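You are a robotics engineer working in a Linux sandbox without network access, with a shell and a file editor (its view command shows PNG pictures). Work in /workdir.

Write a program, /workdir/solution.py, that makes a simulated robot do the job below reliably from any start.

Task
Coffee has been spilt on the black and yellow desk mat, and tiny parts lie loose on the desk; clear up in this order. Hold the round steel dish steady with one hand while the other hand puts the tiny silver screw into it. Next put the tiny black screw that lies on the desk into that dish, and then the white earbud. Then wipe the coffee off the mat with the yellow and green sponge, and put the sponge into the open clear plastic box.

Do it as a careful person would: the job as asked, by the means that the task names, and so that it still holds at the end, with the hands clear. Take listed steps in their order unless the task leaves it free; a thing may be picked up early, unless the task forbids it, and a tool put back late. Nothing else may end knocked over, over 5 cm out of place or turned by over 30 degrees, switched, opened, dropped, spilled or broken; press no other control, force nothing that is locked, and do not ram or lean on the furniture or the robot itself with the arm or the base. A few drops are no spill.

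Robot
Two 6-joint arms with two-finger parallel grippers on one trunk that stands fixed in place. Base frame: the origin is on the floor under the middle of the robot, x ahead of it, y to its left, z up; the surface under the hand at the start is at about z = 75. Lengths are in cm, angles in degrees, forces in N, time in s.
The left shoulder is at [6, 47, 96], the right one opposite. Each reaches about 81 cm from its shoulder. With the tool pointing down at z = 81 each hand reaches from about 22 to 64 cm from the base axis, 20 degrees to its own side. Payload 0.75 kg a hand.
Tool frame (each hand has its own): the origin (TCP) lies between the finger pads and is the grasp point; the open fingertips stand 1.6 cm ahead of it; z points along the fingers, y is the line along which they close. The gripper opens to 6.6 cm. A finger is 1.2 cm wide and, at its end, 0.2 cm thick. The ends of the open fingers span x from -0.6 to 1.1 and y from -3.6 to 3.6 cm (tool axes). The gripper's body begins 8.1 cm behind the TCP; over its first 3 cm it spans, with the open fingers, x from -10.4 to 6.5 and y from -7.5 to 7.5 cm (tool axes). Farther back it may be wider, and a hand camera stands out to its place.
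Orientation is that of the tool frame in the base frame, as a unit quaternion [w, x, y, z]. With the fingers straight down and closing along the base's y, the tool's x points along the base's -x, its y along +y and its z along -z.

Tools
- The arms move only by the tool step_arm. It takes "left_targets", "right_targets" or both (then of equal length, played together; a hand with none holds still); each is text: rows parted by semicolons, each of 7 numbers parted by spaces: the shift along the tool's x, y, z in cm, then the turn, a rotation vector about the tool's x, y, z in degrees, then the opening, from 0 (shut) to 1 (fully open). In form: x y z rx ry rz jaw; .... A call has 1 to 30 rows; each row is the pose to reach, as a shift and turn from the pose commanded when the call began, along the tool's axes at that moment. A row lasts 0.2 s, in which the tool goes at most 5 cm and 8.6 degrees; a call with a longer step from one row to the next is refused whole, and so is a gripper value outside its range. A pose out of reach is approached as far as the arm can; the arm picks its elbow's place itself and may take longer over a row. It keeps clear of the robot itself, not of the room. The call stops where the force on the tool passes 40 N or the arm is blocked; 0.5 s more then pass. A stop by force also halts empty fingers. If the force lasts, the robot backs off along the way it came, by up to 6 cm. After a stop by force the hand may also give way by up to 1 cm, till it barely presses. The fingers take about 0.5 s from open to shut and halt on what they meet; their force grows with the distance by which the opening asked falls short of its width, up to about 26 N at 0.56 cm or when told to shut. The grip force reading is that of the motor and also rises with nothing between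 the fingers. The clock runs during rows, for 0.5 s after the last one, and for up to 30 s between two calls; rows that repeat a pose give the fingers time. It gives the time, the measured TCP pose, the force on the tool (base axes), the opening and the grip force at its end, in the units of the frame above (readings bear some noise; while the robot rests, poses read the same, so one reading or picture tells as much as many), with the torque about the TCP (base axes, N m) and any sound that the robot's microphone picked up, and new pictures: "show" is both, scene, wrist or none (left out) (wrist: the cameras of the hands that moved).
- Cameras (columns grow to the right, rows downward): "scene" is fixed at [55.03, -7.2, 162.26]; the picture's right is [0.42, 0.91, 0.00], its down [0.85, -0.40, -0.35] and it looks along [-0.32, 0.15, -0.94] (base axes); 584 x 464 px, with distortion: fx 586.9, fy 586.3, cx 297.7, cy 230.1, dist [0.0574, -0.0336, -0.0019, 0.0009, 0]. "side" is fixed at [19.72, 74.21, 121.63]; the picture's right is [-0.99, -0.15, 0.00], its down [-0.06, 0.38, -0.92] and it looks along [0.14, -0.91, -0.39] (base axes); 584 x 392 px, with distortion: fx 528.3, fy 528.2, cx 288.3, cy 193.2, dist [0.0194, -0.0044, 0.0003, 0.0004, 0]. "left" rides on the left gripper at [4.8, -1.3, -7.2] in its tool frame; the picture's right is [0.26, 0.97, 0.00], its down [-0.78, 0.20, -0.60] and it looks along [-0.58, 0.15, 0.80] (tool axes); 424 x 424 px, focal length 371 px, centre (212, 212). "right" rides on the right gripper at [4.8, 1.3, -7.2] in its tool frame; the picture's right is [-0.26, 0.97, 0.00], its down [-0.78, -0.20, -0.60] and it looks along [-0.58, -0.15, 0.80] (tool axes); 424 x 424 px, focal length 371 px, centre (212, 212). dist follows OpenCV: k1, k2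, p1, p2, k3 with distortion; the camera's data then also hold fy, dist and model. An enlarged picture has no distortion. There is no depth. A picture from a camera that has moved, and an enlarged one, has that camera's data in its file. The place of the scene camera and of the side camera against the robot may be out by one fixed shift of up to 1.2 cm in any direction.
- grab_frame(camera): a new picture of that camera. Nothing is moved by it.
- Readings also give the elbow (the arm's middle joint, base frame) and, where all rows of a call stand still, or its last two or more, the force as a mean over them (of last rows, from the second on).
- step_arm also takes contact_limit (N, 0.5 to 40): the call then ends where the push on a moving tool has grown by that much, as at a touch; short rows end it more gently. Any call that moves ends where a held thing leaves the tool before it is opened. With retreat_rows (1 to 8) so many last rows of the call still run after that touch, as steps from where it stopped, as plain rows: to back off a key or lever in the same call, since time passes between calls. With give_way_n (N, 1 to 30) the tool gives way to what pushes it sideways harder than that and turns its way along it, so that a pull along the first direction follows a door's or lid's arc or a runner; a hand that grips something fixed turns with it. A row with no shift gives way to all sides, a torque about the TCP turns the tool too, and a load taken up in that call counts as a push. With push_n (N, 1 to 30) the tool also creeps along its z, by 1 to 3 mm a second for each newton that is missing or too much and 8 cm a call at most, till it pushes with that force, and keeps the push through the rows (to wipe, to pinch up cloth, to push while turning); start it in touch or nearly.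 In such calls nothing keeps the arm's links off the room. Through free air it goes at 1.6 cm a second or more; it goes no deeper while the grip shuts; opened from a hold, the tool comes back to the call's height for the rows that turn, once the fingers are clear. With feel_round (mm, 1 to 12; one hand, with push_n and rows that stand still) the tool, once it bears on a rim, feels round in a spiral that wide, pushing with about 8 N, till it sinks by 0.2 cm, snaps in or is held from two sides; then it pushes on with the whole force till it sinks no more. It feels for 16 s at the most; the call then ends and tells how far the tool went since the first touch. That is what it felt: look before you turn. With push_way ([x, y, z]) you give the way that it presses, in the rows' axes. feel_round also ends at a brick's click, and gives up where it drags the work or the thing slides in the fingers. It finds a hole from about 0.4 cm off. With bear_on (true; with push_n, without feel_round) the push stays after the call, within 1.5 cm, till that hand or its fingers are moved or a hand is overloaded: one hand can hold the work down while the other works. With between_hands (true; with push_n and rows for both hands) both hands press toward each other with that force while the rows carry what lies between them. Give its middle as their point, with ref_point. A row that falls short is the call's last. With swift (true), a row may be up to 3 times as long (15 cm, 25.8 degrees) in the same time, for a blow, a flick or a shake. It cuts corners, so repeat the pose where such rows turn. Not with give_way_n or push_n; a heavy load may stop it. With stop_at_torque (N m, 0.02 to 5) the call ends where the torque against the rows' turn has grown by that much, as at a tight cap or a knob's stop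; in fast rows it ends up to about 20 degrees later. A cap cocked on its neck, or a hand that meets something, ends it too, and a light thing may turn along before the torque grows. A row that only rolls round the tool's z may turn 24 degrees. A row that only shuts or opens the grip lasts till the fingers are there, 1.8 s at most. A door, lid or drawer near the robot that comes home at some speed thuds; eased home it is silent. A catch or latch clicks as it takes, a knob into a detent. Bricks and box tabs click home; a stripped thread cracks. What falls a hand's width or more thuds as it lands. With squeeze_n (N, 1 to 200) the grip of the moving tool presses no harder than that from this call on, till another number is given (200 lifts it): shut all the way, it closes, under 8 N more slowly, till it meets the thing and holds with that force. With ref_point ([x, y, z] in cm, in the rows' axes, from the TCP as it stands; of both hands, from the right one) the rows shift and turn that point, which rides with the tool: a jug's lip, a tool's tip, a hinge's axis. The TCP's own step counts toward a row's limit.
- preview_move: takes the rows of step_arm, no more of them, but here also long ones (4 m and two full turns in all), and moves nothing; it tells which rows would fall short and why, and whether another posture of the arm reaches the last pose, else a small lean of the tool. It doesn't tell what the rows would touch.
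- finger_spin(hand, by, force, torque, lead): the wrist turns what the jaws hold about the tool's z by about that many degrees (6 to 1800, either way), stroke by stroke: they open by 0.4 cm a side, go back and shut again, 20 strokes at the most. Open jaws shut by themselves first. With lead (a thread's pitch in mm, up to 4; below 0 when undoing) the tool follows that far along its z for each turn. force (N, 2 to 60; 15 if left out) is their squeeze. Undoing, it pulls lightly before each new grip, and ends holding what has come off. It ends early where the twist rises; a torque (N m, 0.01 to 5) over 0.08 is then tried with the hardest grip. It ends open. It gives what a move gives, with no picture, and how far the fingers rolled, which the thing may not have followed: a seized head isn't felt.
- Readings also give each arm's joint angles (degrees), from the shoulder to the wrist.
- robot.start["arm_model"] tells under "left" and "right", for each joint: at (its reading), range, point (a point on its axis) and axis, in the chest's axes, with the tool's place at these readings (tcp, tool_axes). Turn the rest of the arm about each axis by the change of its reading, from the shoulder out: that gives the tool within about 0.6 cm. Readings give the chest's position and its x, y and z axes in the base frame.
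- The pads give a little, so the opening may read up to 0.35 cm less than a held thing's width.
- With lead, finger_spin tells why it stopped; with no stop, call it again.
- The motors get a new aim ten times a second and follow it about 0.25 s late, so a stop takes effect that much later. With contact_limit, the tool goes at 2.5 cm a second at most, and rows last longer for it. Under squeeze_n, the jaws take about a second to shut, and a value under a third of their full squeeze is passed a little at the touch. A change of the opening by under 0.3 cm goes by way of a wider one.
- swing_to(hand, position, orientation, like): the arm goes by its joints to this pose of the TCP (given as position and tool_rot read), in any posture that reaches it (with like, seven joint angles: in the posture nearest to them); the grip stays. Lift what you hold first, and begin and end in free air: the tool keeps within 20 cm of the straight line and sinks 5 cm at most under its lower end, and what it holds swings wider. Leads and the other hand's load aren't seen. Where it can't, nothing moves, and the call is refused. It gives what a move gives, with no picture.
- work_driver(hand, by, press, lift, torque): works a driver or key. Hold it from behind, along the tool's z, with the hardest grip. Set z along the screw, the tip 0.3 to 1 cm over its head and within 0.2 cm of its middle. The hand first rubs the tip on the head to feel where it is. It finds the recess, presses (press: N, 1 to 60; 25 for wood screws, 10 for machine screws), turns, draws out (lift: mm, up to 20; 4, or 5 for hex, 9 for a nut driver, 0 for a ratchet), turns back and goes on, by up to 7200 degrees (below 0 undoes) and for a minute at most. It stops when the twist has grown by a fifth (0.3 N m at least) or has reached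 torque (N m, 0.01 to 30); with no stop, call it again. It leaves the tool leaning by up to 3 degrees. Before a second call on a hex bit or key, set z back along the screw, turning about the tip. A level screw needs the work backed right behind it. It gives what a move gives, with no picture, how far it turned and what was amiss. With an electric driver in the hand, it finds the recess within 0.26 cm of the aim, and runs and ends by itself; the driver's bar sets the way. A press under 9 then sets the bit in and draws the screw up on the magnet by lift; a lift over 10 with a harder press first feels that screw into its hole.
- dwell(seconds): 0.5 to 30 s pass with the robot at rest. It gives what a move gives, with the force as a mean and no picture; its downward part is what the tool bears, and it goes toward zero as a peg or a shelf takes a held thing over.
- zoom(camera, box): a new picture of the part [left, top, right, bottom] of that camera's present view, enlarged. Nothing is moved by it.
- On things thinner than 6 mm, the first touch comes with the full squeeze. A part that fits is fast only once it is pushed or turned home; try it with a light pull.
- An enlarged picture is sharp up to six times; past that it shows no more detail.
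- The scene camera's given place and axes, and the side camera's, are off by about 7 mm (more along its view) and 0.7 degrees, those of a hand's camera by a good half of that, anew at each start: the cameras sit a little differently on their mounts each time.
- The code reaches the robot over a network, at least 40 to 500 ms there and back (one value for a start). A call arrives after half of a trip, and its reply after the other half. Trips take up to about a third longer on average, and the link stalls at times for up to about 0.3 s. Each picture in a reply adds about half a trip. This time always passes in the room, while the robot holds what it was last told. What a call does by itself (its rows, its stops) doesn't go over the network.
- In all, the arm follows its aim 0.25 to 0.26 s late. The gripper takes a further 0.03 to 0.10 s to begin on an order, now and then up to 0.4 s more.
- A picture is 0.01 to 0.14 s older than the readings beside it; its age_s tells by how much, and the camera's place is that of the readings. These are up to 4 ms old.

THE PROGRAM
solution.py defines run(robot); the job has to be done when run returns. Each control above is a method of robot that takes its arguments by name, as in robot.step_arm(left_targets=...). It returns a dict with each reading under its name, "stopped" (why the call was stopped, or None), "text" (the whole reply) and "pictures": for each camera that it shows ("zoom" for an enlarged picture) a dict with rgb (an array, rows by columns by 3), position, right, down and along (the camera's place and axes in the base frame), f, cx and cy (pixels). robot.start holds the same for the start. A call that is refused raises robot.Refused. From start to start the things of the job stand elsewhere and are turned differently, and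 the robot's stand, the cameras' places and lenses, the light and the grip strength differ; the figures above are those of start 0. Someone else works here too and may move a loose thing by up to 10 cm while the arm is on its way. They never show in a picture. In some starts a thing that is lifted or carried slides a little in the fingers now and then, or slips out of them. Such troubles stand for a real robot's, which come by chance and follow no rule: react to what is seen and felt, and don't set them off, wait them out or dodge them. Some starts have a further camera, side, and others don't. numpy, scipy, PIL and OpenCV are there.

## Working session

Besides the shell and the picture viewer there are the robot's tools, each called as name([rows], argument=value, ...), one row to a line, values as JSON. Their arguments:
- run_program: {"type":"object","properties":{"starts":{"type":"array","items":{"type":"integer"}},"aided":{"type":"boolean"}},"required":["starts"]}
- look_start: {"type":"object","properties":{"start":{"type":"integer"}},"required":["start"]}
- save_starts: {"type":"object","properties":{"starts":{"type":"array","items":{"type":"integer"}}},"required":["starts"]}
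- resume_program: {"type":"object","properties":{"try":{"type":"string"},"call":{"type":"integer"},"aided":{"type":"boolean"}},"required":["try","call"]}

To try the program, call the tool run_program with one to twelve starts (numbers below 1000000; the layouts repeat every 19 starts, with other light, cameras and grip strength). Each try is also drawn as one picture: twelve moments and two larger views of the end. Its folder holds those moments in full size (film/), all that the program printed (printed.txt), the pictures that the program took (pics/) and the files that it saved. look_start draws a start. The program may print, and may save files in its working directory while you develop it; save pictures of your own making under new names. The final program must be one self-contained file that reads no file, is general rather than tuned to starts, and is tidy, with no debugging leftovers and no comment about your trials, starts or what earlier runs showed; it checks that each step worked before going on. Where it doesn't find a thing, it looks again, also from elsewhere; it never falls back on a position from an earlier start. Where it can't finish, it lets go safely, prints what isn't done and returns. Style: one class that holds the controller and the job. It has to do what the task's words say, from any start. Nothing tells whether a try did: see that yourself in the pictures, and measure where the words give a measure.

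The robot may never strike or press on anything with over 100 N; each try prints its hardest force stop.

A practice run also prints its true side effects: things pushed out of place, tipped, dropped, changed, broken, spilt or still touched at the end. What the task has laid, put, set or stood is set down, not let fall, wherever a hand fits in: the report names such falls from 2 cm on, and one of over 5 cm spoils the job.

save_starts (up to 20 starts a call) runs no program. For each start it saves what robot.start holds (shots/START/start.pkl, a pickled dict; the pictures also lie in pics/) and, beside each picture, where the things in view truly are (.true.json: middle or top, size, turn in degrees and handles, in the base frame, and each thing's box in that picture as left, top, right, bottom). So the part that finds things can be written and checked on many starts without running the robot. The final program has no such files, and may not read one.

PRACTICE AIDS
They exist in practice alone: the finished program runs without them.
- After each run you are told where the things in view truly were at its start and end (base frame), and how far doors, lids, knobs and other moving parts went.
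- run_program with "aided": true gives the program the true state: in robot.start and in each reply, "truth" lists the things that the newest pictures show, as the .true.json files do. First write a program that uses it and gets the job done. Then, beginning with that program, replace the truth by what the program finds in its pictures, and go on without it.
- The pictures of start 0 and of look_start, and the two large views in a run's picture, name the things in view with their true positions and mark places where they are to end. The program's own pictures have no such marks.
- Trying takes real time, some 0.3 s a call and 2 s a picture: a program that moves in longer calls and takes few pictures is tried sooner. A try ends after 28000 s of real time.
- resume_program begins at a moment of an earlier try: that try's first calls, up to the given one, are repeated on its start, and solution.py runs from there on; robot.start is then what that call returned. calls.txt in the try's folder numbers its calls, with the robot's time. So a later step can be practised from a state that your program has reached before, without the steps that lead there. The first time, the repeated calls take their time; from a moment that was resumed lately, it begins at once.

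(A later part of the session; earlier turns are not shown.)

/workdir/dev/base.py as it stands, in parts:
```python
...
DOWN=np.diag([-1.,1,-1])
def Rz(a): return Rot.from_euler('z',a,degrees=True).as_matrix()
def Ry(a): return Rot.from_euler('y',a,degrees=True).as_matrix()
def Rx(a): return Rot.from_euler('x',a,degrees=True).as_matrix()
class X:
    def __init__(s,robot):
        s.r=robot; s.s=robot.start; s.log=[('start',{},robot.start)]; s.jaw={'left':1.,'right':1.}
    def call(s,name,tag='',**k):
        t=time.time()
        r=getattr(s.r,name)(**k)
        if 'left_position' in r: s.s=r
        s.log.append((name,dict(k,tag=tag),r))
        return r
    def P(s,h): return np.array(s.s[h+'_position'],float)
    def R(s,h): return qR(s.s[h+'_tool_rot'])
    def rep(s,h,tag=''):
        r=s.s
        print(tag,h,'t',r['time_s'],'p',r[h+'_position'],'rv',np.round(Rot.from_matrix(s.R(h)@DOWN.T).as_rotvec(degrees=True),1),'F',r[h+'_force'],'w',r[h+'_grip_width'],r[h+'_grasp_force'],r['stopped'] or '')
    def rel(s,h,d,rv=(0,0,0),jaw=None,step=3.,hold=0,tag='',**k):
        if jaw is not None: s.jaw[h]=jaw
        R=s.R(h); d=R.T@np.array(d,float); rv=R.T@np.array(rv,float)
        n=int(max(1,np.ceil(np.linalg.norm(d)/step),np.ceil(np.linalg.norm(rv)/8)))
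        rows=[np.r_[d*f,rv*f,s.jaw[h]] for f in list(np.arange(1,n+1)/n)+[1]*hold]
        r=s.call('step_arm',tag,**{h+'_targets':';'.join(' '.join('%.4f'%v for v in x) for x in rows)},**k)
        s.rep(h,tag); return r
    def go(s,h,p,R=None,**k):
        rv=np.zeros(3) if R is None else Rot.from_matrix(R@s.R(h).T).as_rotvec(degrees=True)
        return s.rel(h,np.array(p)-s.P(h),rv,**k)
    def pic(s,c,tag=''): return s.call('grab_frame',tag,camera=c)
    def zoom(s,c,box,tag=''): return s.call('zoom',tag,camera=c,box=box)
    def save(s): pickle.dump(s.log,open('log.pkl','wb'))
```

```bash
cd /workdir; ls runs/002_start0 runs/002_start0/pics | head -60; grep -v -E '^(left_|right_|chest|time_s)' runs/002_start0/printed.txt | cut -c1-700 | head -95; head -5 runs/002_start0/calls.txt
```

```text
runs/002_start0:
calls.txt
film
film.png
log.pkl
pics
printed.txt
solution.py

runs/002_start0/pics:
000_left.json
000_left.png
000_right.json
000_right.png
000_scene.json
000_scene.png
000_side.json
000_side.png
002_scene.json
002_scene.png
003_zoom.json
003_zoom.png
005_left.json
005_left.png
007_left.json
007_left.png
008_zoom.json
008_zoom.png
010_left.json
010_left.png
013_left.json
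013_left.png
015_left.json
015_left.png
093_left.json
093_left.png
094_side.json
094_side.png
['Refused', 'start']
 right t 2.0 p [33.99, -29.35, 99.16] rv [-0.5  0.9  0.2] F [12.7, 9.4, 3.2] w 6.59 0.1 
right joints allow a turn about the tool's z of: [140.0, -200.0]
dict_keys(['stopped', 'text', 'time_s', 'left_position', 'left_tool_rot', 'left_force', 'left_torque', 'left_grip_width', 'left_grasp_force', 'left_joint angles', 'left_elbow', 'right_position', 'right_tool_rot', 'right_force', 'right_torque', 'right_grip_width', 'right_grasp_force', 'right_joint angles', 'right_elbow', "right joints allow a turn about the tool's z of", 'chest position', 'chest axes', 'truth', 'pictures'])
taken dict_keys(['stopped', 'text', 'taken', 'truth', 'pictures'])
9.23 times; it has an f, cx and cy of its own {'position': array([ 55.03,  -7.2 , 162.26]), 'right': array([0.4222, 0.9065, 0.    ]), 'down': array([ 0.8499, -0.3959, -0.3477]), 'along': array([-0.3152,  0.1468, -0.9376]), 'f': 5415.7, 'cx': 178.5, 'cy': -183.6, 'age_s': 0.099, 'rgb': (462, 584, 3)}
 left t 4.1 p [34.06, 5.35, 90.41] rv [ 0.3 -0.1  0.2] F [-10.3, 16.0, -0.5] w 6.59 0.1 
 left t 5.5 p [33.37, 4.57, 82.48] rv [-0.7 -0.6 -0.2] F [2.3, -3.5, 5.5] w 6.59 0.1 
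3.03 times; it has an f, cx and cy of its own {'position': array([28.46,  3.33, 89.52]), 'right': array([-0.2523,  0.9676, -0.0151]), 'down': array([0.7687, 0.2098, 0.6041]), 'along': array([ 0.5877,  0.1408, -0.7968]), 'f': 1124.2, 'cx': 212.0, 'cy': 460.3, 'age_s': 0.056, 'rgb': (424, 424, 3)}
 left t 6.8 p [33.29, 4.59, 82.2] rv [-0.7 -0.6 -0.2] F [3.3, -5.3, 4.2] w 4.0 0.0 
 left t 7.9 p [33.25, 4.59, 82.16] rv [-0.7 -0.5 -0.2] F [-0.9, 1.6, 4.0] w 2.0 0.0 
 left t 9.0 p [33.24, 4.6, 82.14] rv [-0.7 -0.5 -0.2] F [0.8, -2.8, 3.5] w 0.0 20.3 
 left t 10.2 p [37.53, 6.5, 81.8] rv [ 0.   0.1 -0.2] F [-12.8, 15.5, 1.5] w 0.0 20.6 
[0.1, 0, 0] left t 11.0 p [37.64, 6.52, 81.77] rv [ 0.1  0.3 -0.1] F [-12.2, 15.3, 1.4] w 0.0 19.6 
[0.1, 0, 0] left t 11.8 p [37.79, 6.45, 81.72] rv [ 0.1  0.3 -0.1] F [-13.7, 15.8, 1.1] w 0.0 20.2 
[0.1, 0, 0] left t 12.7 p [37.95, 6.49, 81.73] rv [ 0.1  0.3 -0.1] F [-13.2, 16.1, 1.9] w 0.0 21.2 
[0.1, 0, 0] left t 13.4 p [37.97, 6.48, 81.74] rv [ 0.1  0.3 -0.1] F [-13.1, 15.4, 0.8] w 0.0 20.6 
[0.1, 0, 0] left t 14.3 p [38.12, 6.52, 81.77] rv [ 0.1  0.3 -0.1] F [-14.0, 17.2, 1.5] w 0.0 20.5 
[0.1, 0, 0] left t 15.1 p [38.24, 6.51, 81.78] rv [ 0.1  0.3 -0.1] F [-13.2, 16.5, -0.1] w 0.0 20.6 
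[0.1, 0, 0] left t 15.9 p [38.26, 6.5, 81.79] rv [ 0.1  0.3 -0.1] F [-12.3, 15.1, 1.1] w 0.0 20.1 
[0.1, 0, 0] left t 16.7 p [38.36, 6.46, 81.8] rv [ 0.1  0.3 -0.1] F [-13.9, 16.1, 0.9] w 0.0 20.9 
[-0.1, 0, 0] left t 17.6 p [38.38, 6.45, 81.81] rv [ 0.1  0.3 -0.1] F [-7.8, 7.7, 2.2] w 0.0 20.1 
[-0.1, 0, 0] left t 18.4 p [38.39, 6.45, 81.8] rv [ 0.1  0.3 -0.1] F [-0.1, -1.5, 4.0] w 0.0 20.7 
[-0.1, 0, 0] left t 19.2 p [38.4, 6.43, 81.78] rv [ 0.1  0.3 -0.1] F [4.3, -4.7, 5.0] w 0.0 20.6 
[-0.1, 0, 0] left t 20.0 p [38.33, 6.51, 81.67] rv [ 0.2  0.5 -0.1] F [5.2, -6.7, 2.6] w 0.0 20.3 
[-0.1, 0, 0] left t 20.8 p [38.25, 6.57, 81.54] rv [0.3 0.5 0. ] F [7.2, -7.5, 2.9] w 0.0 20.6 
[-0.1, 0, 0] left t 21.6 p [38.13, 6.56, 81.44] rv [0.5 0.5 0. ] F [7.4, -8.3, 2.8] w 0.0 20.7 
[-0.1, 0, 0] left t 22.4 p [38.11, 6.57, 81.42] rv [0.5 0.5 0. ] F [7.1, -6.8, 1.5] w 0.0 20.4 
[-0.1, 0, 0] left t 23.2 p [37.97, 6.6, 81.27] rv [0.5 0.6 0. ] F [8.2, -8.8, 1.5] w 0.0 20.4 
[0, 0.1, 0] left t 24.0 p [37.88, 6.69, 81.14] rv [0.6 0.7 0. ] F [8.7, -11.2, -0.2] w 0.0 20.3 
[0, 0.1, 0] left t 24.9 p [37.78, 6.8, 80.95] rv [0.8 0.9 0. ] F [9.3, -11.7, -0.5] w 0.0 20.2 
[0, 0.1, 0] left t 25.7 p [37.73, 6.85, 80.89] rv [0.8 0.9 0. ] F [8.9, -12.6, -1.2] w 0.0 20.5 
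[0, 0.1, 0] left t 26.5 p [37.64, 6.99, 80.71] rv [1. 1. 0.] F [10.2, -12.7, -1.8] w 0.0 20.7 
[0, 0.1, 0] left t 27.3 p [37.5, 7.19, 80.45] rv [1.1 1.1 0. ] F [11.7, -16.1, -3.9] w 0.0 20.3 
[0, 0.1, 0] left t 28.1 p [37.49, 7.21, 80.45] rv [1.1 1.1 0. ] F [11.0, -13.7, -2.4] w 0.0 20.9 
[0, 0.1, 0] left t 28.9 p [37.48, 7.29, 80.39] rv [ 1.4  1.3 -0.1] F [11.7, -17.1, -3.2] w 0.0 20.0 
[0, 0.1, 0] left t 29.7 p [37.41, 7.44, 80.2] rv [ 1.4  1.4 -0.1] F [12.3, -17.0, -4.3] w 0.0 20.4 
[0, -0.1, 0] left t 30.5 p [37.41, 7.45, 80.21] rv [ 1.4  1.4 -0.1] F [3.0, -5.4, -5.8] w 0.0 20.7 
[0, -0.1, 0] left t 31.3 p [37.42, 7.44, 80.23] rv [ 1.4  1.3 -0.1] F [-0.3, 0.0, -4.9] w 0.0 20.7 
[0, -0.1, 0] left t 32.1 p [37.45, 7.44, 80.29] rv [1.4 1.3 0. ] F [0.0, -0.4, -5.2] w 0.0 19.9 
[0, -0.1, 0] left t 33.0 p [37.53, 7.34, 80.44] rv [ 1.1  1.1 -0.1] F [-5.9, 7.4, -3.9] w 0.0 20.5 
[0, -0.1, 0] left t 33.8 p [37.57, 7.27, 80.58] rv [ 1.1  1.1 -0.1] F [-5.0, 7.7, -4.9] w 0.0 20.2 
[0, -0.1, 0] left t 34.6 p [37.62, 7.18, 80.64] rv [1.1 1.1 0. ] F [-6.7, 8.2, -2.8] w 0.0 20.9 
[0, -0.1, 0] left t 35.4 p [37.72, 7.01, 80.84] rv [0.8 0.9 0. ] F [-6.9, 11.7, -2.1] w 0.0 20.2 
[0, -0.1, 0] left t 36.2 p [37.69, 6.89, 80.98] rv [0.8 0.9 0. ] F [-7.3, 12.0, -1.6] w 0.0 20.4 
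[0, 0, 0.1] left t 37.0 p [37.69, 6.86, 81.01] rv [0.8 0.9 0. ] F [-7.0, 10.2, -2.4] w 0.0 20.5 
[0, 0, 0.1] left t 37.9 p [37.7, 6.8, 81.11] rv [0.8 0.9 0. ] F [-5.6, 7.5, -2.2] w 0.0 20.6 
[0, 0, 0.1] left t 38.7 p [37.7, 6.79, 81.12] rv [0.8 0.9 0. ] F [-2.1, 3.3, -1.7] w 0.0 20.4 
[0, 0, 0.1] left t 39.5 p [37.67, 6.82, 81.14] rv [0.9 1.  0. ] F [-3.2, 4.8, -3.1] w 0.0 20.4 
[0, 0, 0.1] left t 40.4 p [37.63, 6.87, 81.15] rv [1. 1. 0.] F [-6.5, 7.7, -4.5] w 0.0 20.2 
[0, 0, 0.1] left t 41.2 p [37.61, 6.89, 81.18] rv [1.1 1.1 0. ] F [-3.3, 5.8, -2.9] w 0.0 20.5 
[0, 0, 0.1] left t 42.0 p [37.61, 6.87, 81.2] rv [1.1 1.1 0. ] F [-2.7, 4.2, -3.8] w 0.0 20.2 
[0, 0, 0.1] left t 42.8 p [37.57, 6.89, 81.24] rv [1.1 1.3 0. ] F [-2.8, 4.5, -4.8] w 0.0 20.5 
[0, 0, -0.1] left t 43.6 p [37.58, 6.87, 81.27] rv [1.1 1.3 0. ] F [-6.0, 8.9, -3.9] w 0.0 19.9 
[0, 0, -0.1] left t 44.6 p [37.61, 6.84, 81.32] rv [1.1 1.1 0. ] F [-1.5, 2.9, -2.0] w 0.0 20.3 
[0, 0, -0.1] left t 45.4 p [37.63, 6.81, 81.33] rv [1.  1.1 0. ] F [2.0, -2.9, -1.2] w 0.0 20.3 
[0, 0, -0.1] left t 46.4 p [37.65, 6.79, 81.34] rv [1. 1. 0.] F [0.3, -0.3, -0.4] w 0.0 21.1 
[0, 0, -0.1] left t 47.2 p [37.67, 6.79, 81.34] rv [0.9 1.  0. ] F [-0.1, 0.9, 0.4] w 0.0 20.6 
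[0, 0, -0.1] left t 48.0 p [37.69, 6.77, 81.35] rv [0.8 0.9 0. ] F [-2.1, 3.3, 0.2] w 0.0 20.2 
[0, 0, -0.1] left t 48.8 p [37.73, 6.69, 81.33] rv [0.7 0.8 0. ] F [1.1, -2.2, 0.9] w 0.0 19.9 
[0, 0, -0.1] left t 49.6 p [37.75, 6.67, 81.33] rv [0.6 0.7 0. ] F [-0.6, 1.4, 2.2] w 0.0 20.7 
 left t 50.4 p [38.28, 6.14, 79.4] rv [-0.6 -0.7  0.1] F [3.2, -2.6, 4.7] w 0.0 20.6 
down left t 51.6 p [38.22, 6.13, 79.07] rv [-0.7 -0.7  0.1] F [3.8, -1.9, 5.0] w 0.0 20.4 
down left t 52.8 p [38.23, 6.16, 78.85] rv [-0.6 -0.7  0.1] F [3.2, -1.9, 5.6] w 0.0 21.0 
down left t 54.0 p [38.17, 6.21, 78.44] rv [-0.5 -0.6  0.1] F [-1.8, 1.1, 5.2] w 0.0 20.2 
down left t 55.2 p [38.19, 6.15, 78.33] rv [-0.6 -0.7  0.1] F [2.7, -1.6, 3.5] w 0.0 20.2 
down left t 56.4 p [38.18, 6.16, 78.0] rv [-0.6 -0.6  0.1] F [0.1, 0.0, 4.7] w 0.0 20.8 
down left t 57.7 p [38.17, 6.21, 77.64] rv [-0.5 -0.6  0.1] F [-0.7, 1.8, 5.1] w 0.0 20.8 
down left t 58.9 p [38.13, 6.2, 77.36] rv [-0.5 -0.5  0.1] F [-0.1, 0.6, 4.1] w 0.0 20.4 
down left t 60.1 p [38.12, 6.19, 77.24] rv [-0.5 -0.5  0.1] F [-1.7, 2.9, 5.5] w 0.0 20.9 
down left t 61.3 p [38.14, 6.19, 76.94] rv [-0.5 -0.5  0. ] F [-2.3, 2.8, 6.0] w 0.0 20.2 
down left t 62.5 p [38.13, 6.19, 76.71] rv [-0.5 -0.5  0. ] F [-2.5, 5.2, 5.6] w 0.0 20.1 
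down left t 63.7 p [38.14, 6.19, 76.7] rv [-0.5 -0.5  0. ] F [-3.1, 4.3, 10.0] w 0.0 20.8 
down left t 64.9 p [38.14, 6.18, 76.7] rv [-0.5 -0.6  0. ] F [-4.3, 5.5, 12.4] w 0.0 20.6 
down left t 66.1 p [38.14, 6.18, 76.69] rv [-0.5 -0.6  0. ] F [-4.5, 7.9, 16.9] w 0.0 19.9 
down left t 67.3 p [38.15, 6.18, 76.69] rv [-0.5 -0.6  0. ] F [-6.7, 9.6, 20.1] w 0.0 20.5 
down left t 68.5 p [38.15, 6.18, 76.68] rv [-0.5 -0.6  0. ] F [-7.9, 10.8, 24.0] w 0.0 19.9 
down left t 69.7 p [38.16, 6.17, 76.68] rv [-0.5 -0.6 -0.1] F [-10.5, 13.8, 27.2] w 0.0 20.8 
left joints allow a turn about the tool's z of: [220.0, -120.0]
up left t 71.4 p [38.16, 6.17, 76.68] rv [-0.5 -0.6 -0.1] F [-9.6, 13.2, 22.1] w 0.0 20.3 
up left t 72.6 p [38.15, 6.18, 76.69] rv [-0.5 -0.6 -0.1] F [-7.7, 9.4, 16.3] w 0.0 20.4 
up left t 73.8 p [38.14, 6.18, 76.7] rv [-0.5 -0.6 -0.1] F [-4.5, 8.0, 12.0] w 0.0 20.4 
up left t 75.0 p [38.14, 6.18, 76.71] rv [-0.5 -0.6 -0.1] F [3.1, -3.1, 7.3] w 0.0 20.3 
up left t 76.2 p [38.1, 6.22, 76.72] rv [-0.3 -0.5  0. ] F [-3.0, 3.5, 0.8] w 0.0 20.6 
up left t 77.4 p [38.01, 6.33, 76.72] rv [ 0.  -0.2  0. ] F [1.9, -3.3, -0.9] w 0.0 20.4 
up left t 78.6 p [37.92, 6.44, 76.74] rv [0.3 0.  0. ] F [4.5, -4.9, -3.6] w 0.0 20.1 
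up left t 79.8 p [37.81, 6.57, 76.73] rv [0.8 0.2 0. ] F [4.5, -5.3, -5.6] w 0.0 20.7 
up left t 81.2 p [37.74, 6.67, 76.77] rv [1.  0.5 0. ] F [7.1, -8.6, -6.7] w 0.0 20.2 
up left t 82.3 p [37.69, 6.75, 76.98] rv [1.1 0.7 0. ] F [7.9, -11.0, -7.7] w 0.0 20.1 
cl left t 84.3 p [38.06, 6.31, 76.72] rv [-0.1 -0.5  0. ] F [0.9, -1.4, -1.3] w 0.0 20.0 stopped in row 7 (left hand): the force on the tool changed by as much as was asked; the commanded pose now lies on the row's line, as far along as the tool got
left joints allow a turn about the tool's z of: [220.0, -120.0]
stopped in row 7 (left hand): the force on the tool changed by as much as was asked; the commanded pose now lies on the row's line, as far along as the tool got
 left t 85.7 p [37.77, 6.68, 85.22] rv [1.6 1.  0. ] F [-1.5, 1.4, -9.1] w 0.0 20.8 
1 2.0 s step_arm
2 2.1 s grab_frame
3 2.2 s zoom
4 4.1 s step_arm
5 4.2 s grab_frame
```

```bash
cd /workdir; cat > dev/mont.py <<'E'
import sys
from PIL import Image, ImageDraw
def mont(files,out,cols=4,size=None):
    ims=[Image.open(f).convert('RGB') for f in files]
    if size: ims=[im.resize((size,int(im.size[1]*size/im.size[0])),Image.LANCZOS) for im in ims]
    w=max(i.size[0] for i in ims);h=max(i.size[1] for i in ims)
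    cols=min(cols,len(ims))
    M=Image.new('RGB',(w*cols,h*((len(ims)+cols-1)//cols)))
    for i,im in enumerate(ims):
        ImageDraw.Draw(im).text((2,2),files[i].split('/')[-1][:-4],fill=(255,0,255))
        M.paste(im,((i%cols)*w,(i//cols)*h))
    M.save(out)
if __name__=='__main__':
    mont(sys.argv[3:],'/workdir/view/a.png',int(sys.argv[1]),int(sys.argv[2]))
E
p=runs/002_start0/pics; python3 dev/mont.py 4 424 $p/003_zoom.png $p/005_left.png $p/007_left.png $p/008_zoom.png $p/010_left.png $p/013_left.png $p/093_left.png $p/094_side.png
```

```text
(no output)
```

View /workdir/view/a.png

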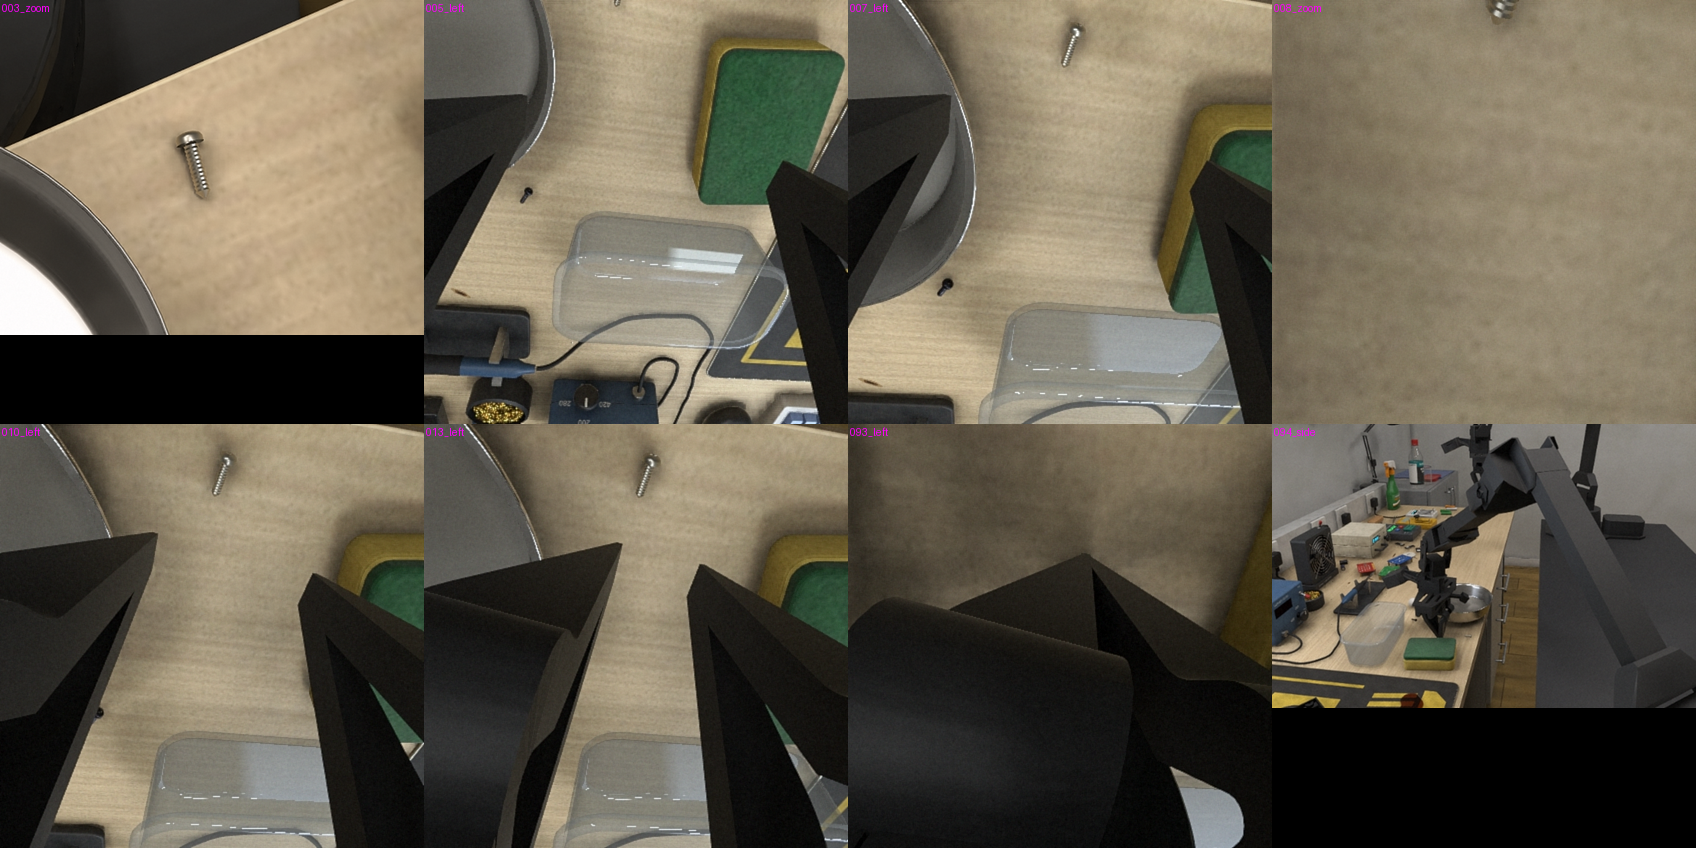

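```bash
cd /workdir; sed -i 's/^        print(tag,h,/        if s.verbose: print(tag,h,/; s/^class X:/class X:\n    verbose=False/' dev/base.py; cat dev/base.py > solution.py; cat >> solution.py <<'E'
def proj(c,p):
    d=np.array(p)-c['position']; return np.array([d@c['right'],d@c['down']])/(d@c['along'])*c['f']+[c['cx'],c['cy']]
def run(robot):
    x=X(robot)
    rng=np.random.default_rng(1)
    try:
        x.go('right',[28,-42,104],DOWN); x.go('left',[28,52,106],DOWN)
        c=x.pic('scene')['pictures']['scene']; x.pic('side')
        for X_ in (38,54):
            for Y in (-26,-10,6,22,36):
                u,v=proj(c,[X_,Y,75]); u=np.clip(u,90,584-90); v=np.clip(v,72,464-72)
                x.zoom('scene',[int(u-90),int(v-72),int(u+90),int(v+72)],tag='tile')
        for h,sg in (('left',1),('right',-1)):
            for i in range(30):
                p=[rng.uniform(31,48),sg*rng.uniform(-10,28),rng.uniform(88,102)]
                if i<10: R=DOWN
                elif i<20: R=Rz(sg*rng.uniform(-100,70))@DOWN
                else: R=Rx(-sg*rng.uniform(-10,40))@Ry(rng.uniform(-20,25))@Rz(sg*rng.uniform(-70,40))@DOWN
                x.go(h,p,R,show='wrist',tag='cal',hold=2)
            x.go(h,[28,sg*48,105],DOWN)
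    finally: x.save()
E
```

```text
(no output)
```

run_program(starts=[0,5,7,12], aided=true)

```text
start 0: the program ran to its end; ended at 161 s after 76 calls; force stops 0; side effects: sponge was laid on the spill, not wiped over it; picture: runs/003_start0/film.png
truly, at the start (base frame, cm): steel parts dish middle [35.8, -5.2, 77.1], turned -88.0 degrees; case screw middle [32.3, 5.0, 75.3], turned -10.0 degrees; parts dish top [35.8, -5.2, 76.4], turned -88.0 degrees; case screw middle [45.9, 0.1, 75.3], turned -25.0 degrees; earbud middle [48.0, -6.5, 76.1], turned -28.0 degrees; sponge middle [37.9, 14.1, 76.6]; screw tub top [50.0, 11.0, 75.4], turned -90.0 degrees; parts box middle [50.0, 11.0, 78.0], turned -90.0 degrees; soldering iron middle [62.2, -7.8, 78.8], turned -90.0 degrees; iron stand middle [62.2, -8.2, 77.3], turned -90.0 degrees; circuit board middle [60.6, -23.2, 76.0], turned -86.0 degrees; video adapter cover middle [34.3, 42.9, 77.6], turned -37.0 degrees; soldering station switch middle [68.7, 4.6, 82.0], turned to -0.0 degrees (shut 0.0, open 44.0); circuit board middle [60.6, -32.2, 76.0], turned -114.0 degrees; opened home computer middle [45.3, 51.0, 78.9], turned -37.0 degrees; temperature dial middle [68.8, 6.6, 78.1], turned to 0.0 degrees (shut 0.0, open 270.0)
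truly, at the end (base frame, cm): steel parts dish middle [35.8, -5.2, 77.1], turned -88.0 degrees; case screw middle [32.3, 5.0, 75.3], turned -10.0 degrees; parts dish top [35.8, -5.2, 76.4], turned -88.0 degrees; case screw middle [45.9, 0.1, 75.3], turned -25.0 degrees; earbud middle [48.0, -6.5, 76.1], turned -28.0 degrees; sponge middle [37.9, 14.1, 76.6]; screw tub top [50.0, 11.0, 75.4], turned -90.0 degrees; video adapter cover middle [34.3, 42.9, 77.6], turned -37.0 degrees; opened home computer middle [45.3, 51.0, 78.9], turned -37.0 degrees; desk mat middle [49.9, 65.0, 75.1], turned -90.0 degrees; memory chip middle [57.9, -48.9, 75.3], turned -102.0 degrees; memory chip middle [58.4, -43.8, 75.3], turned -66.0 degrees; solder wick middle [59.5, -38.5, 75.4], turned -115.0 degrees; memory chip middle [62.2, -46.2, 75.3], turned -128.0 degrees
truly, parts that move: soldering station switch turns from 0 (shut) to 44 (open) degrees: -0 at the start, -0 to -0 on the way, -0 at the end; temperature dial turns from 0 (shut) to 270 (open) degrees: 0 at the start, 0 to 0 on the way, 0 at the end; right key slides from 0 (shut) to 4 (open) mm: -0 at the start, -0 to -0 on the way, -0 at the end; down key slides from 0 (shut) to 4 (open) mm: -0 at the start, -0 to -0 on the way, -0 at the end; left key slides from 0 (shut) to 4 (open) mm: -0 at the start, -0 to -0 on the way, -0 at the end; end key slides from 0 (shut) to 4 (open) mm: -0 at the start, -0 to -0 on the way, -0 at the end; fume fan switch turns from 0 (shut) to 44 (open) degrees: -0 at the start, -0 to -0 on the way, -0 at the end

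start 5: the program ran to its end; ended at 172 s after 76 calls; force stops 0; side effects: sponge was laid on the spill, not wiped over it; picture: runs/003_start5/film.png
truly, at the start (base frame, cm): steel parts dish middle [45.6, -8.4, 77.1], turned -106.0 degrees; case screw middle [36.7, 10.9, 75.3], turned -149.0 degrees; parts dish top [45.6, -8.4, 76.4], turned -106.0 degrees; case screw middle [43.2, 11.6, 75.3], turned 24.0 degrees; earbud middle [32.1, -13.3, 76.1], turned 22.0 degrees; sponge middle [38.9, 19.6, 76.6]; screw tub top [50.0, 16.0, 75.4], turned -90.0 degrees; parts box middle [50.0, 16.0, 78.0], turned -90.0 degrees; video adapter cover middle [34.3, 47.9, 77.6], turned -37.0 degrees; soldering iron middle [62.2, -2.8, 78.8], turned -90.0 degrees
truly, at the end (base frame, cm): steel parts dish middle [45.6, -8.4, 77.1], turned -106.0 degrees; case screw middle [36.7, 10.9, 75.3], turned -149.0 degrees; parts dish top [45.6, -8.4, 76.4], turned -106.0 degrees; case screw middle [43.2, 11.6, 75.3], turned 24.0 degrees; earbud middle [32.1, -13.3, 76.1], turned 22.0 degrees; sponge middle [38.9, 19.6, 76.6]; screw tub top [50.0, 16.0, 75.4], turned -90.0 degrees; video adapter cover middle [34.3, 47.9, 77.6], turned -37.0 degrees; opened home computer middle [45.3, 56.0, 78.9], turned -37.0 degrees; memory chip middle [57.9, -43.9, 75.3], turned -102.0 degrees; memory chip middle [58.4, -38.8, 75.3], turned -66.0 degrees; desk mat middle [49.9, 70.0, 75.1], turned -90.0 degrees; memory chip middle [62.2, -41.2, 75.3], turned -128.0 degrees; solder wick middle [59.4, -33.6, 75.4], turned -115.0 degrees; tester bay spring middle [61.6, -64.0, 78.4], slid to -0.0 (shut 0.0, open 0.4)
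truly, parts that move: soldering station switch turns from 0 (shut) to 44 (open) degrees: -0 at the start, -0 to -0 on the way, -0 at the end; temperature dial turns from 0 (shut) to 270 (open) degrees: 0 at the start, 0 to 0 on the way, 0 at the end; right key slides from 0 (shut) to 4 (open) mm: -0 at the start, -0 to -0 on the way, -0 at the end; down key slides from 0 (shut) to 4 (open) mm: -0 at the start, -0 to -0 on the way, -0 at the end; fan rotor turns from 0 (shut) to 360 (open) degrees: 0 at the start, 0 to 0 on the way, 0 at the end; tester bay spring slides from 0 (shut) to 4 (open) mm: -0 at the start, -0 to -0 on the way, -0 at the end

start 7: the program ran to its end; ended at 175 s after 76 calls; force stops 0; side effects: sponge was laid on the spill, not wiped over it; picture: runs/003_start7/film.png
truly, at the start (base frame, cm): steel parts dish middle [43.9, -9.6, 77.1], turned -146.0 degrees; case screw middle [38.4, 7.6, 75.3], turned -45.0 degrees; parts dish top [43.9, -9.6, 76.4], turned -146.0 degrees; case screw middle [34.7, 5.3, 75.3], turned 81.0 degrees; earbud middle [34.9, -25.6, 76.1], turned -151.0 degrees; sponge middle [35.1, 14.2, 76.6]; screw tub top [50.0, 11.0, 75.4], turned -90.0 degrees; parts box middle [50.0, 11.0, 78.0], turned -90.0 degrees; soldering iron middle [62.2, -7.8, 78.8], turned -90.0 degrees; video adapter cover middle [34.3, 42.9, 77.6], turned -37.0 degrees; iron stand middle [62.2, -8.2, 77.3], turned -90.0 degrees; circuit board middle [60.6, -23.2, 76.0], turned -86.0 degrees; soldering station switch middle [68.7, 4.6, 82.0], turned to -0.0 degrees (shut 0.0, open 44.0); circuit board middle [60.6, -32.2, 76.0], turned -114.0 degrees; temperature dial middle [68.8, 6.6, 78.1], turned to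 0.0 degrees (shut 0.0, open 270.0); opened home computer middle [45.3, 51.0, 78.9], turned -37.0 degrees
truly, at the end (base frame, cm): steel parts dish middle [43.9, -9.6, 77.1], turned -146.0 degrees; case screw middle [38.4, 7.6, 75.3], turned -45.0 degrees; parts dish top [43.9, -9.6, 76.4], turned -146.0 degrees; case screw middle [34.7, 5.3, 75.3], turned 81.0 degrees; earbud middle [34.9, -25.6, 76.1], turned -151.0 degrees; sponge middle [35.1, 14.2, 76.6]; screw tub top [50.0, 11.0, 75.4], turned -90.0 degrees; video adapter cover middle [34.3, 42.9, 77.6], turned -37.0 degrees; opened home computer middle [45.3, 51.0, 78.9], turned -37.0 degrees; desk mat middle [49.9, 65.0, 75.1], turned -90.0 degrees; memory chip middle [57.9, -48.9, 75.3], turned -102.0 degrees; memory chip middle [58.4, -43.8, 75.3], turned -66.0 degrees; solder wick middle [59.5, -38.5, 75.4], turned -115.0 degrees; memory chip middle [62.2, -46.2, 75.3], turned -128.0 degrees
truly, parts that move: soldering station switch turns from 0 (shut) to 44 (open) degrees: -0 at the start, -0 to -0 on the way, -0 at the end; temperature dial turns from 0 (shut) to 270 (open) degrees: 0 at the start, 0 to 0 on the way, 0 at the end; right key slides from 0 (shut) to 4 (open) mm: -0 at the start, -0 to -0 on the way, -0 at the end; down key slides from 0 (shut) to 4 (open) mm: -0 at the start, -0 to -0 on the way, -0 at the end; left key slides from 0 (shut) to 4 (open) mm: -0 at the start, -0 to -0 on the way, -0 at the end; fume fan switch turns from 0 (shut) to 44 (open) degrees: -0 at the start, -0 to -0 on the way, -0 at the end

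start 12: the program ran to its end; ended at 172 s after 76 calls; force stops 0; side effects: sponge was laid on the spill, not wiped over it; picture: runs/003_start12/film.png
truly, at the start (base frame, cm): steel parts dish middle [46.0, 1.0, 77.1], turned -90.0 degrees; case screw middle [35.8, 7.3, 75.3], turned -40.0 degrees; parts dish top [46.0, 1.0, 76.4], turned -90.0 degrees; case screw middle [35.7, 4.8, 75.3], turned -11.0 degrees; earbud middle [37.5, -11.5, 76.1], turned -120.0 degrees; sponge middle [43.4, 19.4, 76.6]; screw tub top [55.0, 16.0, 75.4], turned -90.0 degrees; parts box middle [55.0, 16.0, 78.0], turned -90.0 degrees; video adapter cover middle [39.3, 47.9, 77.6], turned -37.0 degrees; soldering iron middle [67.2, -2.8, 78.8], turned -90.0 degrees; circuit board middle [65.6, -18.2, 76.0], turned -86.0 degrees; opened home computer middle [50.3, 56.0, 78.9], turned -37.0 degrees; iron stand middle [67.2, -3.3, 77.3], turned -90.0 degrees; circuit board middle [65.6, -27.2, 76.0], turned -114.0 degrees
truly, at the end (base frame, cm): steel parts dish middle [46.0, 1.0, 77.1], turned -90.0 degrees; case screw middle [35.8, 7.3, 75.3], turned -40.0 degrees; parts dish top [46.0, 1.0, 76.4], turned -90.0 degrees; case screw middle [35.7, 4.8, 75.3], turned -11.0 degrees; earbud middle [37.5, -11.5, 76.1], turned -120.0 degrees; sponge middle [43.4, 19.4, 76.6]; screw tub top [55.0, 16.0, 75.4], turned -90.0 degrees; video adapter cover middle [39.3, 47.9, 77.6], turned -37.0 degrees; opened home computer middle [50.3, 56.0, 78.9], turned -37.0 degrees
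truly, parts that move: soldering station switch turns from 0 (shut) to 44 (open) degrees: -0 at the start, -0 to -0 on the way, -0 at the end; temperature dial turns from 0 (shut) to 270 (open) degrees: 0 at the start, 0 to 0 on the way, 0 at the end; right key slides from 0 (shut) to 4 (open) mm: -0 at the start, -0 to -0 on the way, -0 at the end
```

```bash
ls /workdir/runs
```

```text
002_start0
003_start0
003_start12
003_start5
003_start7
```

```bash
cd /workdir; cat > dev/geo.py <<'E'
import numpy as np, cv2, pickle
from scipy.spatial.transform import Rotation as Rot
class Cam:
    def __init__(s,c):
        s.rgb=c['rgb']; s.p=np.array(c['position'],float)
        R=np.array([c['right'],c['down'],c['along']],float).T
        u,_,v=np.linalg.svd(R); s.R=u@v
        s.f=np.array([c['f'],c.get('fy',c['f'])]); s.c=np.array([c['cx'],c['cy']])-0.5; s.dist=c.get('dist')
    def proj(s,X):
        d=(np.asarray(X,float)-s.p)@s.R
        z=np.maximum(d[...,2:],1e-3); n=d[...,:2]/z
        if s.dist is not None:
            k1,k2,p1,p2,k3=s.dist; x,y=n[...,0],n[...,1]; r=np.minimum(x*x+y*y,1.)
            g=1+k1*r+k2*r*r+k3*r**3
            n=np.stack([x*g+2*p1*x*y+p2*(r+2*x*x),y*g+p1*(r+2*y*y)+2*p2*x*y],-1)
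        return n*s.f+s.c
    def ray(s,uv):
        uv=np.asarray(uv,float); n=(uv-s.c)/s.f
        if s.dist is not None: n=cv2.undistortPoints(n.reshape(-1,1,2),np.eye(3),np.array(s.dist,float)).reshape(n.shape)
        return np.concatenate([n,np.ones_like(n[...,:1])],-1)@s.R.T
    def hit(s,uv,z):
        r=s.ray(uv); return s.p+r*((z-s.p[2])/r[...,2:])
    def ortho(s,x0,x1,y0,y1,res,z=75.,img=None):
        xs=np.arange(x0,x1,res); ys=np.arange(y0,y1,res)
        G=np.stack(np.broadcast_arrays(xs[:,None],ys[None,:],z),-1)
        uv=s.proj(G).astype(np.float32); h,w=s.rgb.shape[:2]
        ok=(uv[...,0]>0)&(uv[...,0]<w-1)&(uv[...,1]>0)&(uv[...,1]<h-1)
        return cv2.remap(s.rgb if img is None else img,uv[...,0],uv[...,1],cv2.INTER_LINEAR),ok
def save(n,im): cv2.imwrite('/workdir/view/'+n+'.png',im[...,::-1] if im.ndim==3 else im)
E
cat > dev/t1.py <<'E'
from geo import *
def hp(im):
    g=np.log(cv2.cvtColor(im,cv2.COLOR_RGB2GRAY).astype(np.float32)+10)
    return np.clip(128+2500*(cv2.GaussianBlur(g,(0,0),1.2)-cv2.GaussianBlur(g,(0,0),6)),0,255).astype(np.uint8)
rows=[]
for s in (0,7):
    L=pickle.load(open(f'../runs/003_start{s}/log.pkl','rb'))
    B=(28,62,-25,38,0.08)
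    O=None
    for n,k,r in L:
        if k.get('tag')=='tile':
            im,ok=Cam(r['pictures']['zoom']).ortho(*B)
            O=im if O is None else np.where(ok[...,None],im,O)
    c=[Cam(r['pictures']['left']) for n,k,r in L if k.get('tag')=='cal' and 'left_targets' in k][2]
    im,ok=c.ortho(*B)
    if s==0: rows.append(np.hstack([O,im]))
    rows.append(np.hstack([hp(O),hp(im)])[...,None].repeat(3,2))
save('a',np.vstack(rows))
E
cd dev; python3 t1.py
```

```text
(no output)
```

View /workdir/view/a.png

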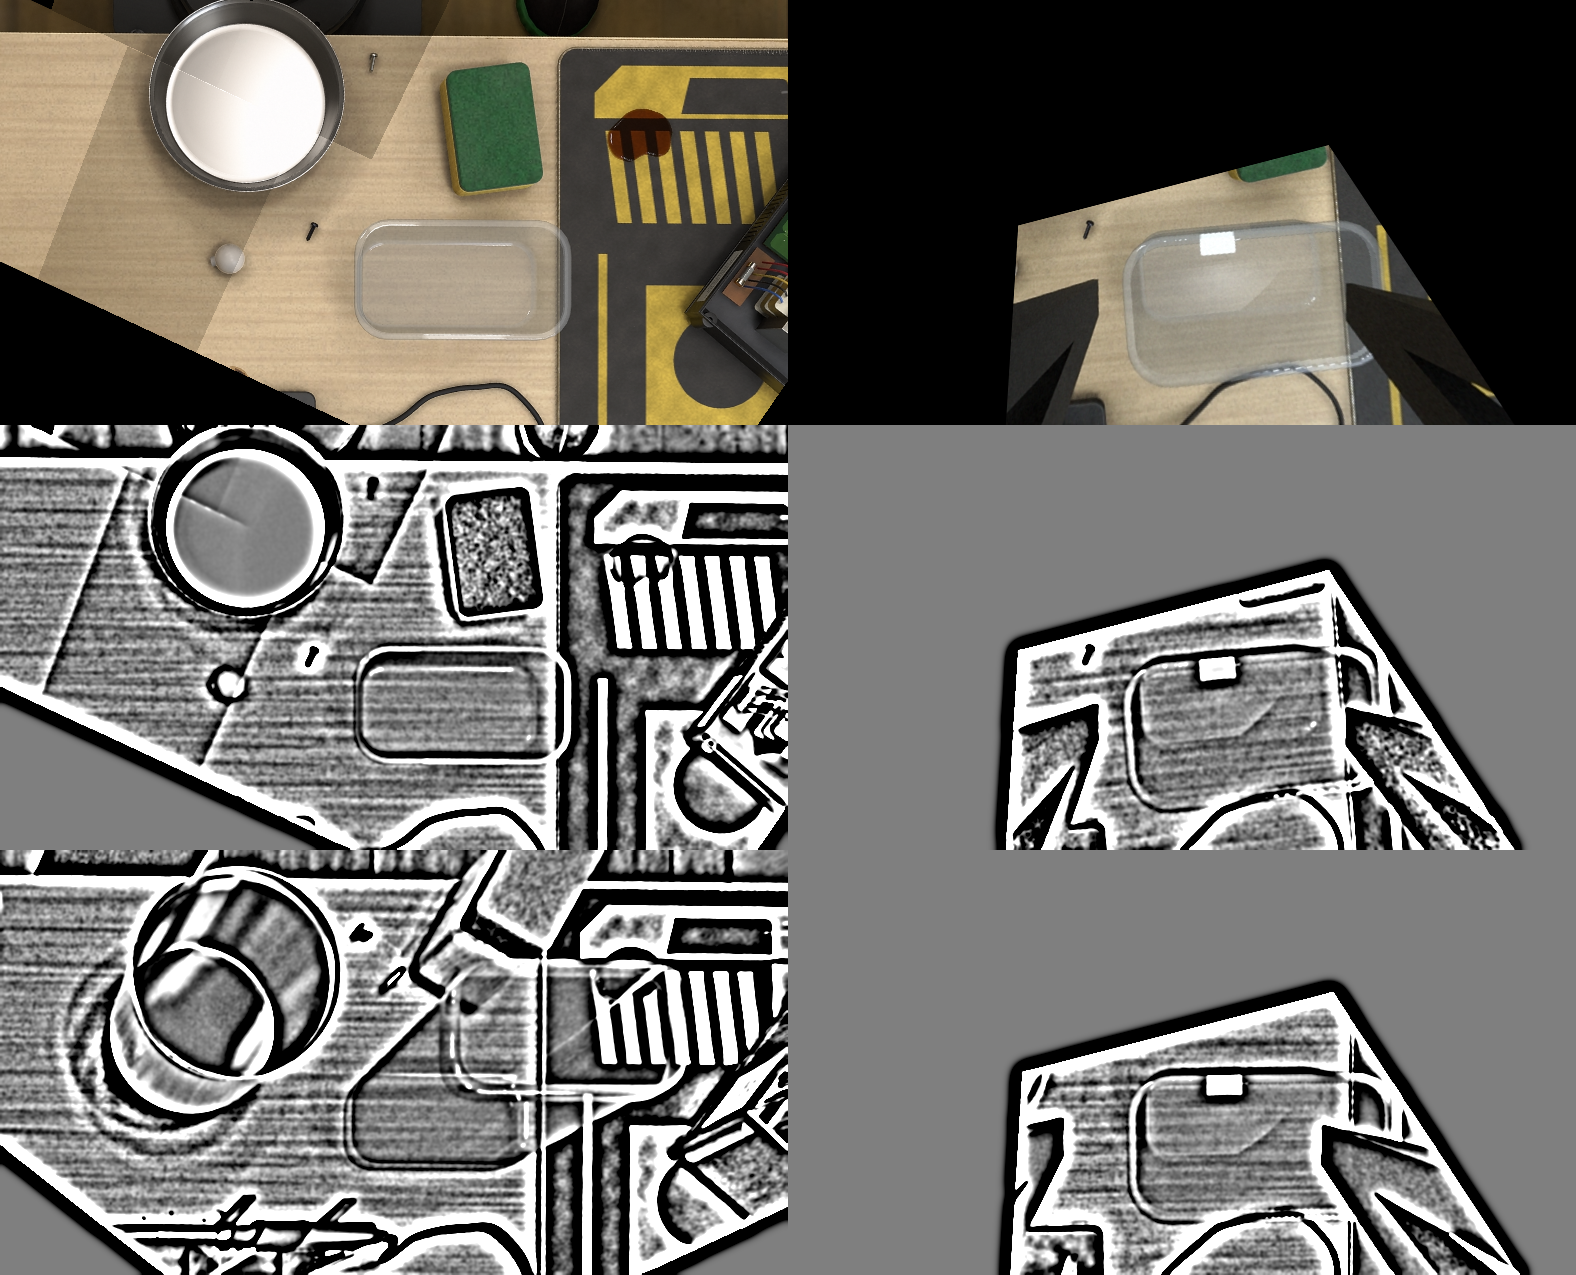

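```bash
cd /workdir/dev; cat > kin.py <<'E'
import numpy as np
from scipy.spatial.transform import Rotation as Rot
import cv2
def rodr(v): return cv2.Rodrigues(np.asarray(v,float))[0]
J=[0,1,3,4,5,6]
def qR(q): return Rot.from_quat([q[1],q[2],q[3],q[0]]).as_matrix()
class Kin:
    def __init__(s,start,h):
        m=start['arm_model'][h]; c=np.array(start['chest position'])
        s.q0=np.radians(np.array(m['at'])[J]); s.pt=np.array(m['point'])[J]+c
        a=np.array(m['axis'])[J]; s.ax=a/np.linalg.norm(a,axis=1)[:,None]
        s.p0=np.array(m['tcp'])+c; s.R0=qR(start[h+'_tool_rot']); s.ta=np.array(m['tool_axes'])
        u,_,v=np.linalg.svd(s.ta.T); s.R0=u@v
    def fk(s,q):
        R=np.eye(3); t=np.zeros(3); A=[];P=[]
        for i in range(6):
            A.append(R@s.ax[i]); P.append(R@s.pt[i]+t)
            r=rodr(s.ax[i]*(q[i]-s.q0[i])); t=t+R@(s.pt[i]-r@s.pt[i]); R=R@r
        return R@s.p0+t,R@s.R0,np.array(A),np.array(P)
    def ik(s,p,R,q):
        q=q.copy()
        for i in range(30):
            p1,R1,A,P=s.fk(q); e=np.r_[p-p1,Rot.from_matrix(R@R1.T).as_rotvec()]
            if np.abs(e).max()<1e-6: break
            Jm=np.hstack([np.cross(A,p1-P),A]).T; d=np.linalg.solve(Jm,e); q+=d*min(1,.4/np.abs(d).max())
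        return q
E
cat > t2.py <<'E'
from geo import *
from kin import *
from scipy.optimize import least_squares
import json,glob
np.set_printoptions(precision=2,suppress=True,linewidth=160)
for s in (0,5,7,12):
    L=pickle.load(open(f'../runs/003_start{s}/log.pkl','rb'))
    if s==0: print(str(L[20][2]['truth'])[:600]); print(glob.glob(f'../runs/003_start{s}/pics/*true*')[:3])
    for h in('left','right'):
        K=Kin(L[0][2],h); E=[]
        for n,k,r in L:
            if k.get('tag')=='cal' and h+'_targets' in k:
                p,R,_,_=K.fk(np.radians(np.array(r[h+'_joint angles'])[J]))
                E.append(np.r_[p-r[h+'_position'],Rot.from_matrix(R@qR(r[h+'_tool_rot']).T).as_rotvec(degrees=True)])
        print(s,h,np.mean(E,0),np.std(E,0))
E
python3 t2.py
```

```text
[{'name': 'steel parts dish', 'centre': [35.8, -5.2, 77.1], 'size': [15.0, 14.6, 4.2], 'yaw': -88.0, 'tilt': 0, 'foot_top_z': [75.0, 79.2]}, {'name': 'case screw', 'centre': [32.3, 5.0, 75.3], 'size': [1.6, 0.6, 0.6], 'yaw': -10.0, 'tilt': 1, 'foot_top_z': [75.0, 75.7]}, {'name': 'parts dish', 'top': [35.8, -5.2, 76.4], 'size': [9.4, 9.4], 'yaw': -88.0}, {'name': 'case screw', 'centre': [45.9, 0.1, 75.3], 'size': [1.6, 0.6, 0.6], 'yaw': -25.0, 'tilt': 1, 'foot_top_z': [75.0, 75.7]}, {'name': 'earbud', 'centre': [48.0, -6.5, 76.1], 'size': [2.4, 2.6, 2.2], 'yaw': -28.0, 'tilt': 0, 'foot_top_z':
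[]
0 left [-0.01 -0.   -0.02 -0.02  0.   -0.  ] [0.02 0.02 0.03 0.06 0.06 0.05]
0 right [-0.   -0.   -0.01 -0.02  0.01  0.01] [0.03 0.02 0.02 0.05 0.06 0.07]
5 left [-0.03  0.02 -0.02  0.01  0.01 -0.02] [0.03 0.03 0.03 0.07 0.07 0.06]
5 right [-0.02  0.01 -0.02 -0.03 -0.   -0.02] [0.03 0.02 0.03 0.05 0.06 0.07]
7 left [-0.    0.   -0.01 -0.   -0.   -0.02] [0.03 0.02 0.03 0.06 0.05 0.07]
7 right [-0.   -0.   -0.02 -0.    0.03 -0.  ] [0.02 0.02 0.03 0.04 0.06 0.05]
12 left [ 0.02  0.    0.03 -0.01 -0.01  0.01] [0.03 0.02 0.03 0.08 0.06 0.06]
12 right [0.02 0.01 0.01 0.   0.01 0.  ] [0.03 0.02 0.03 0.06 0.06 0.06]
```

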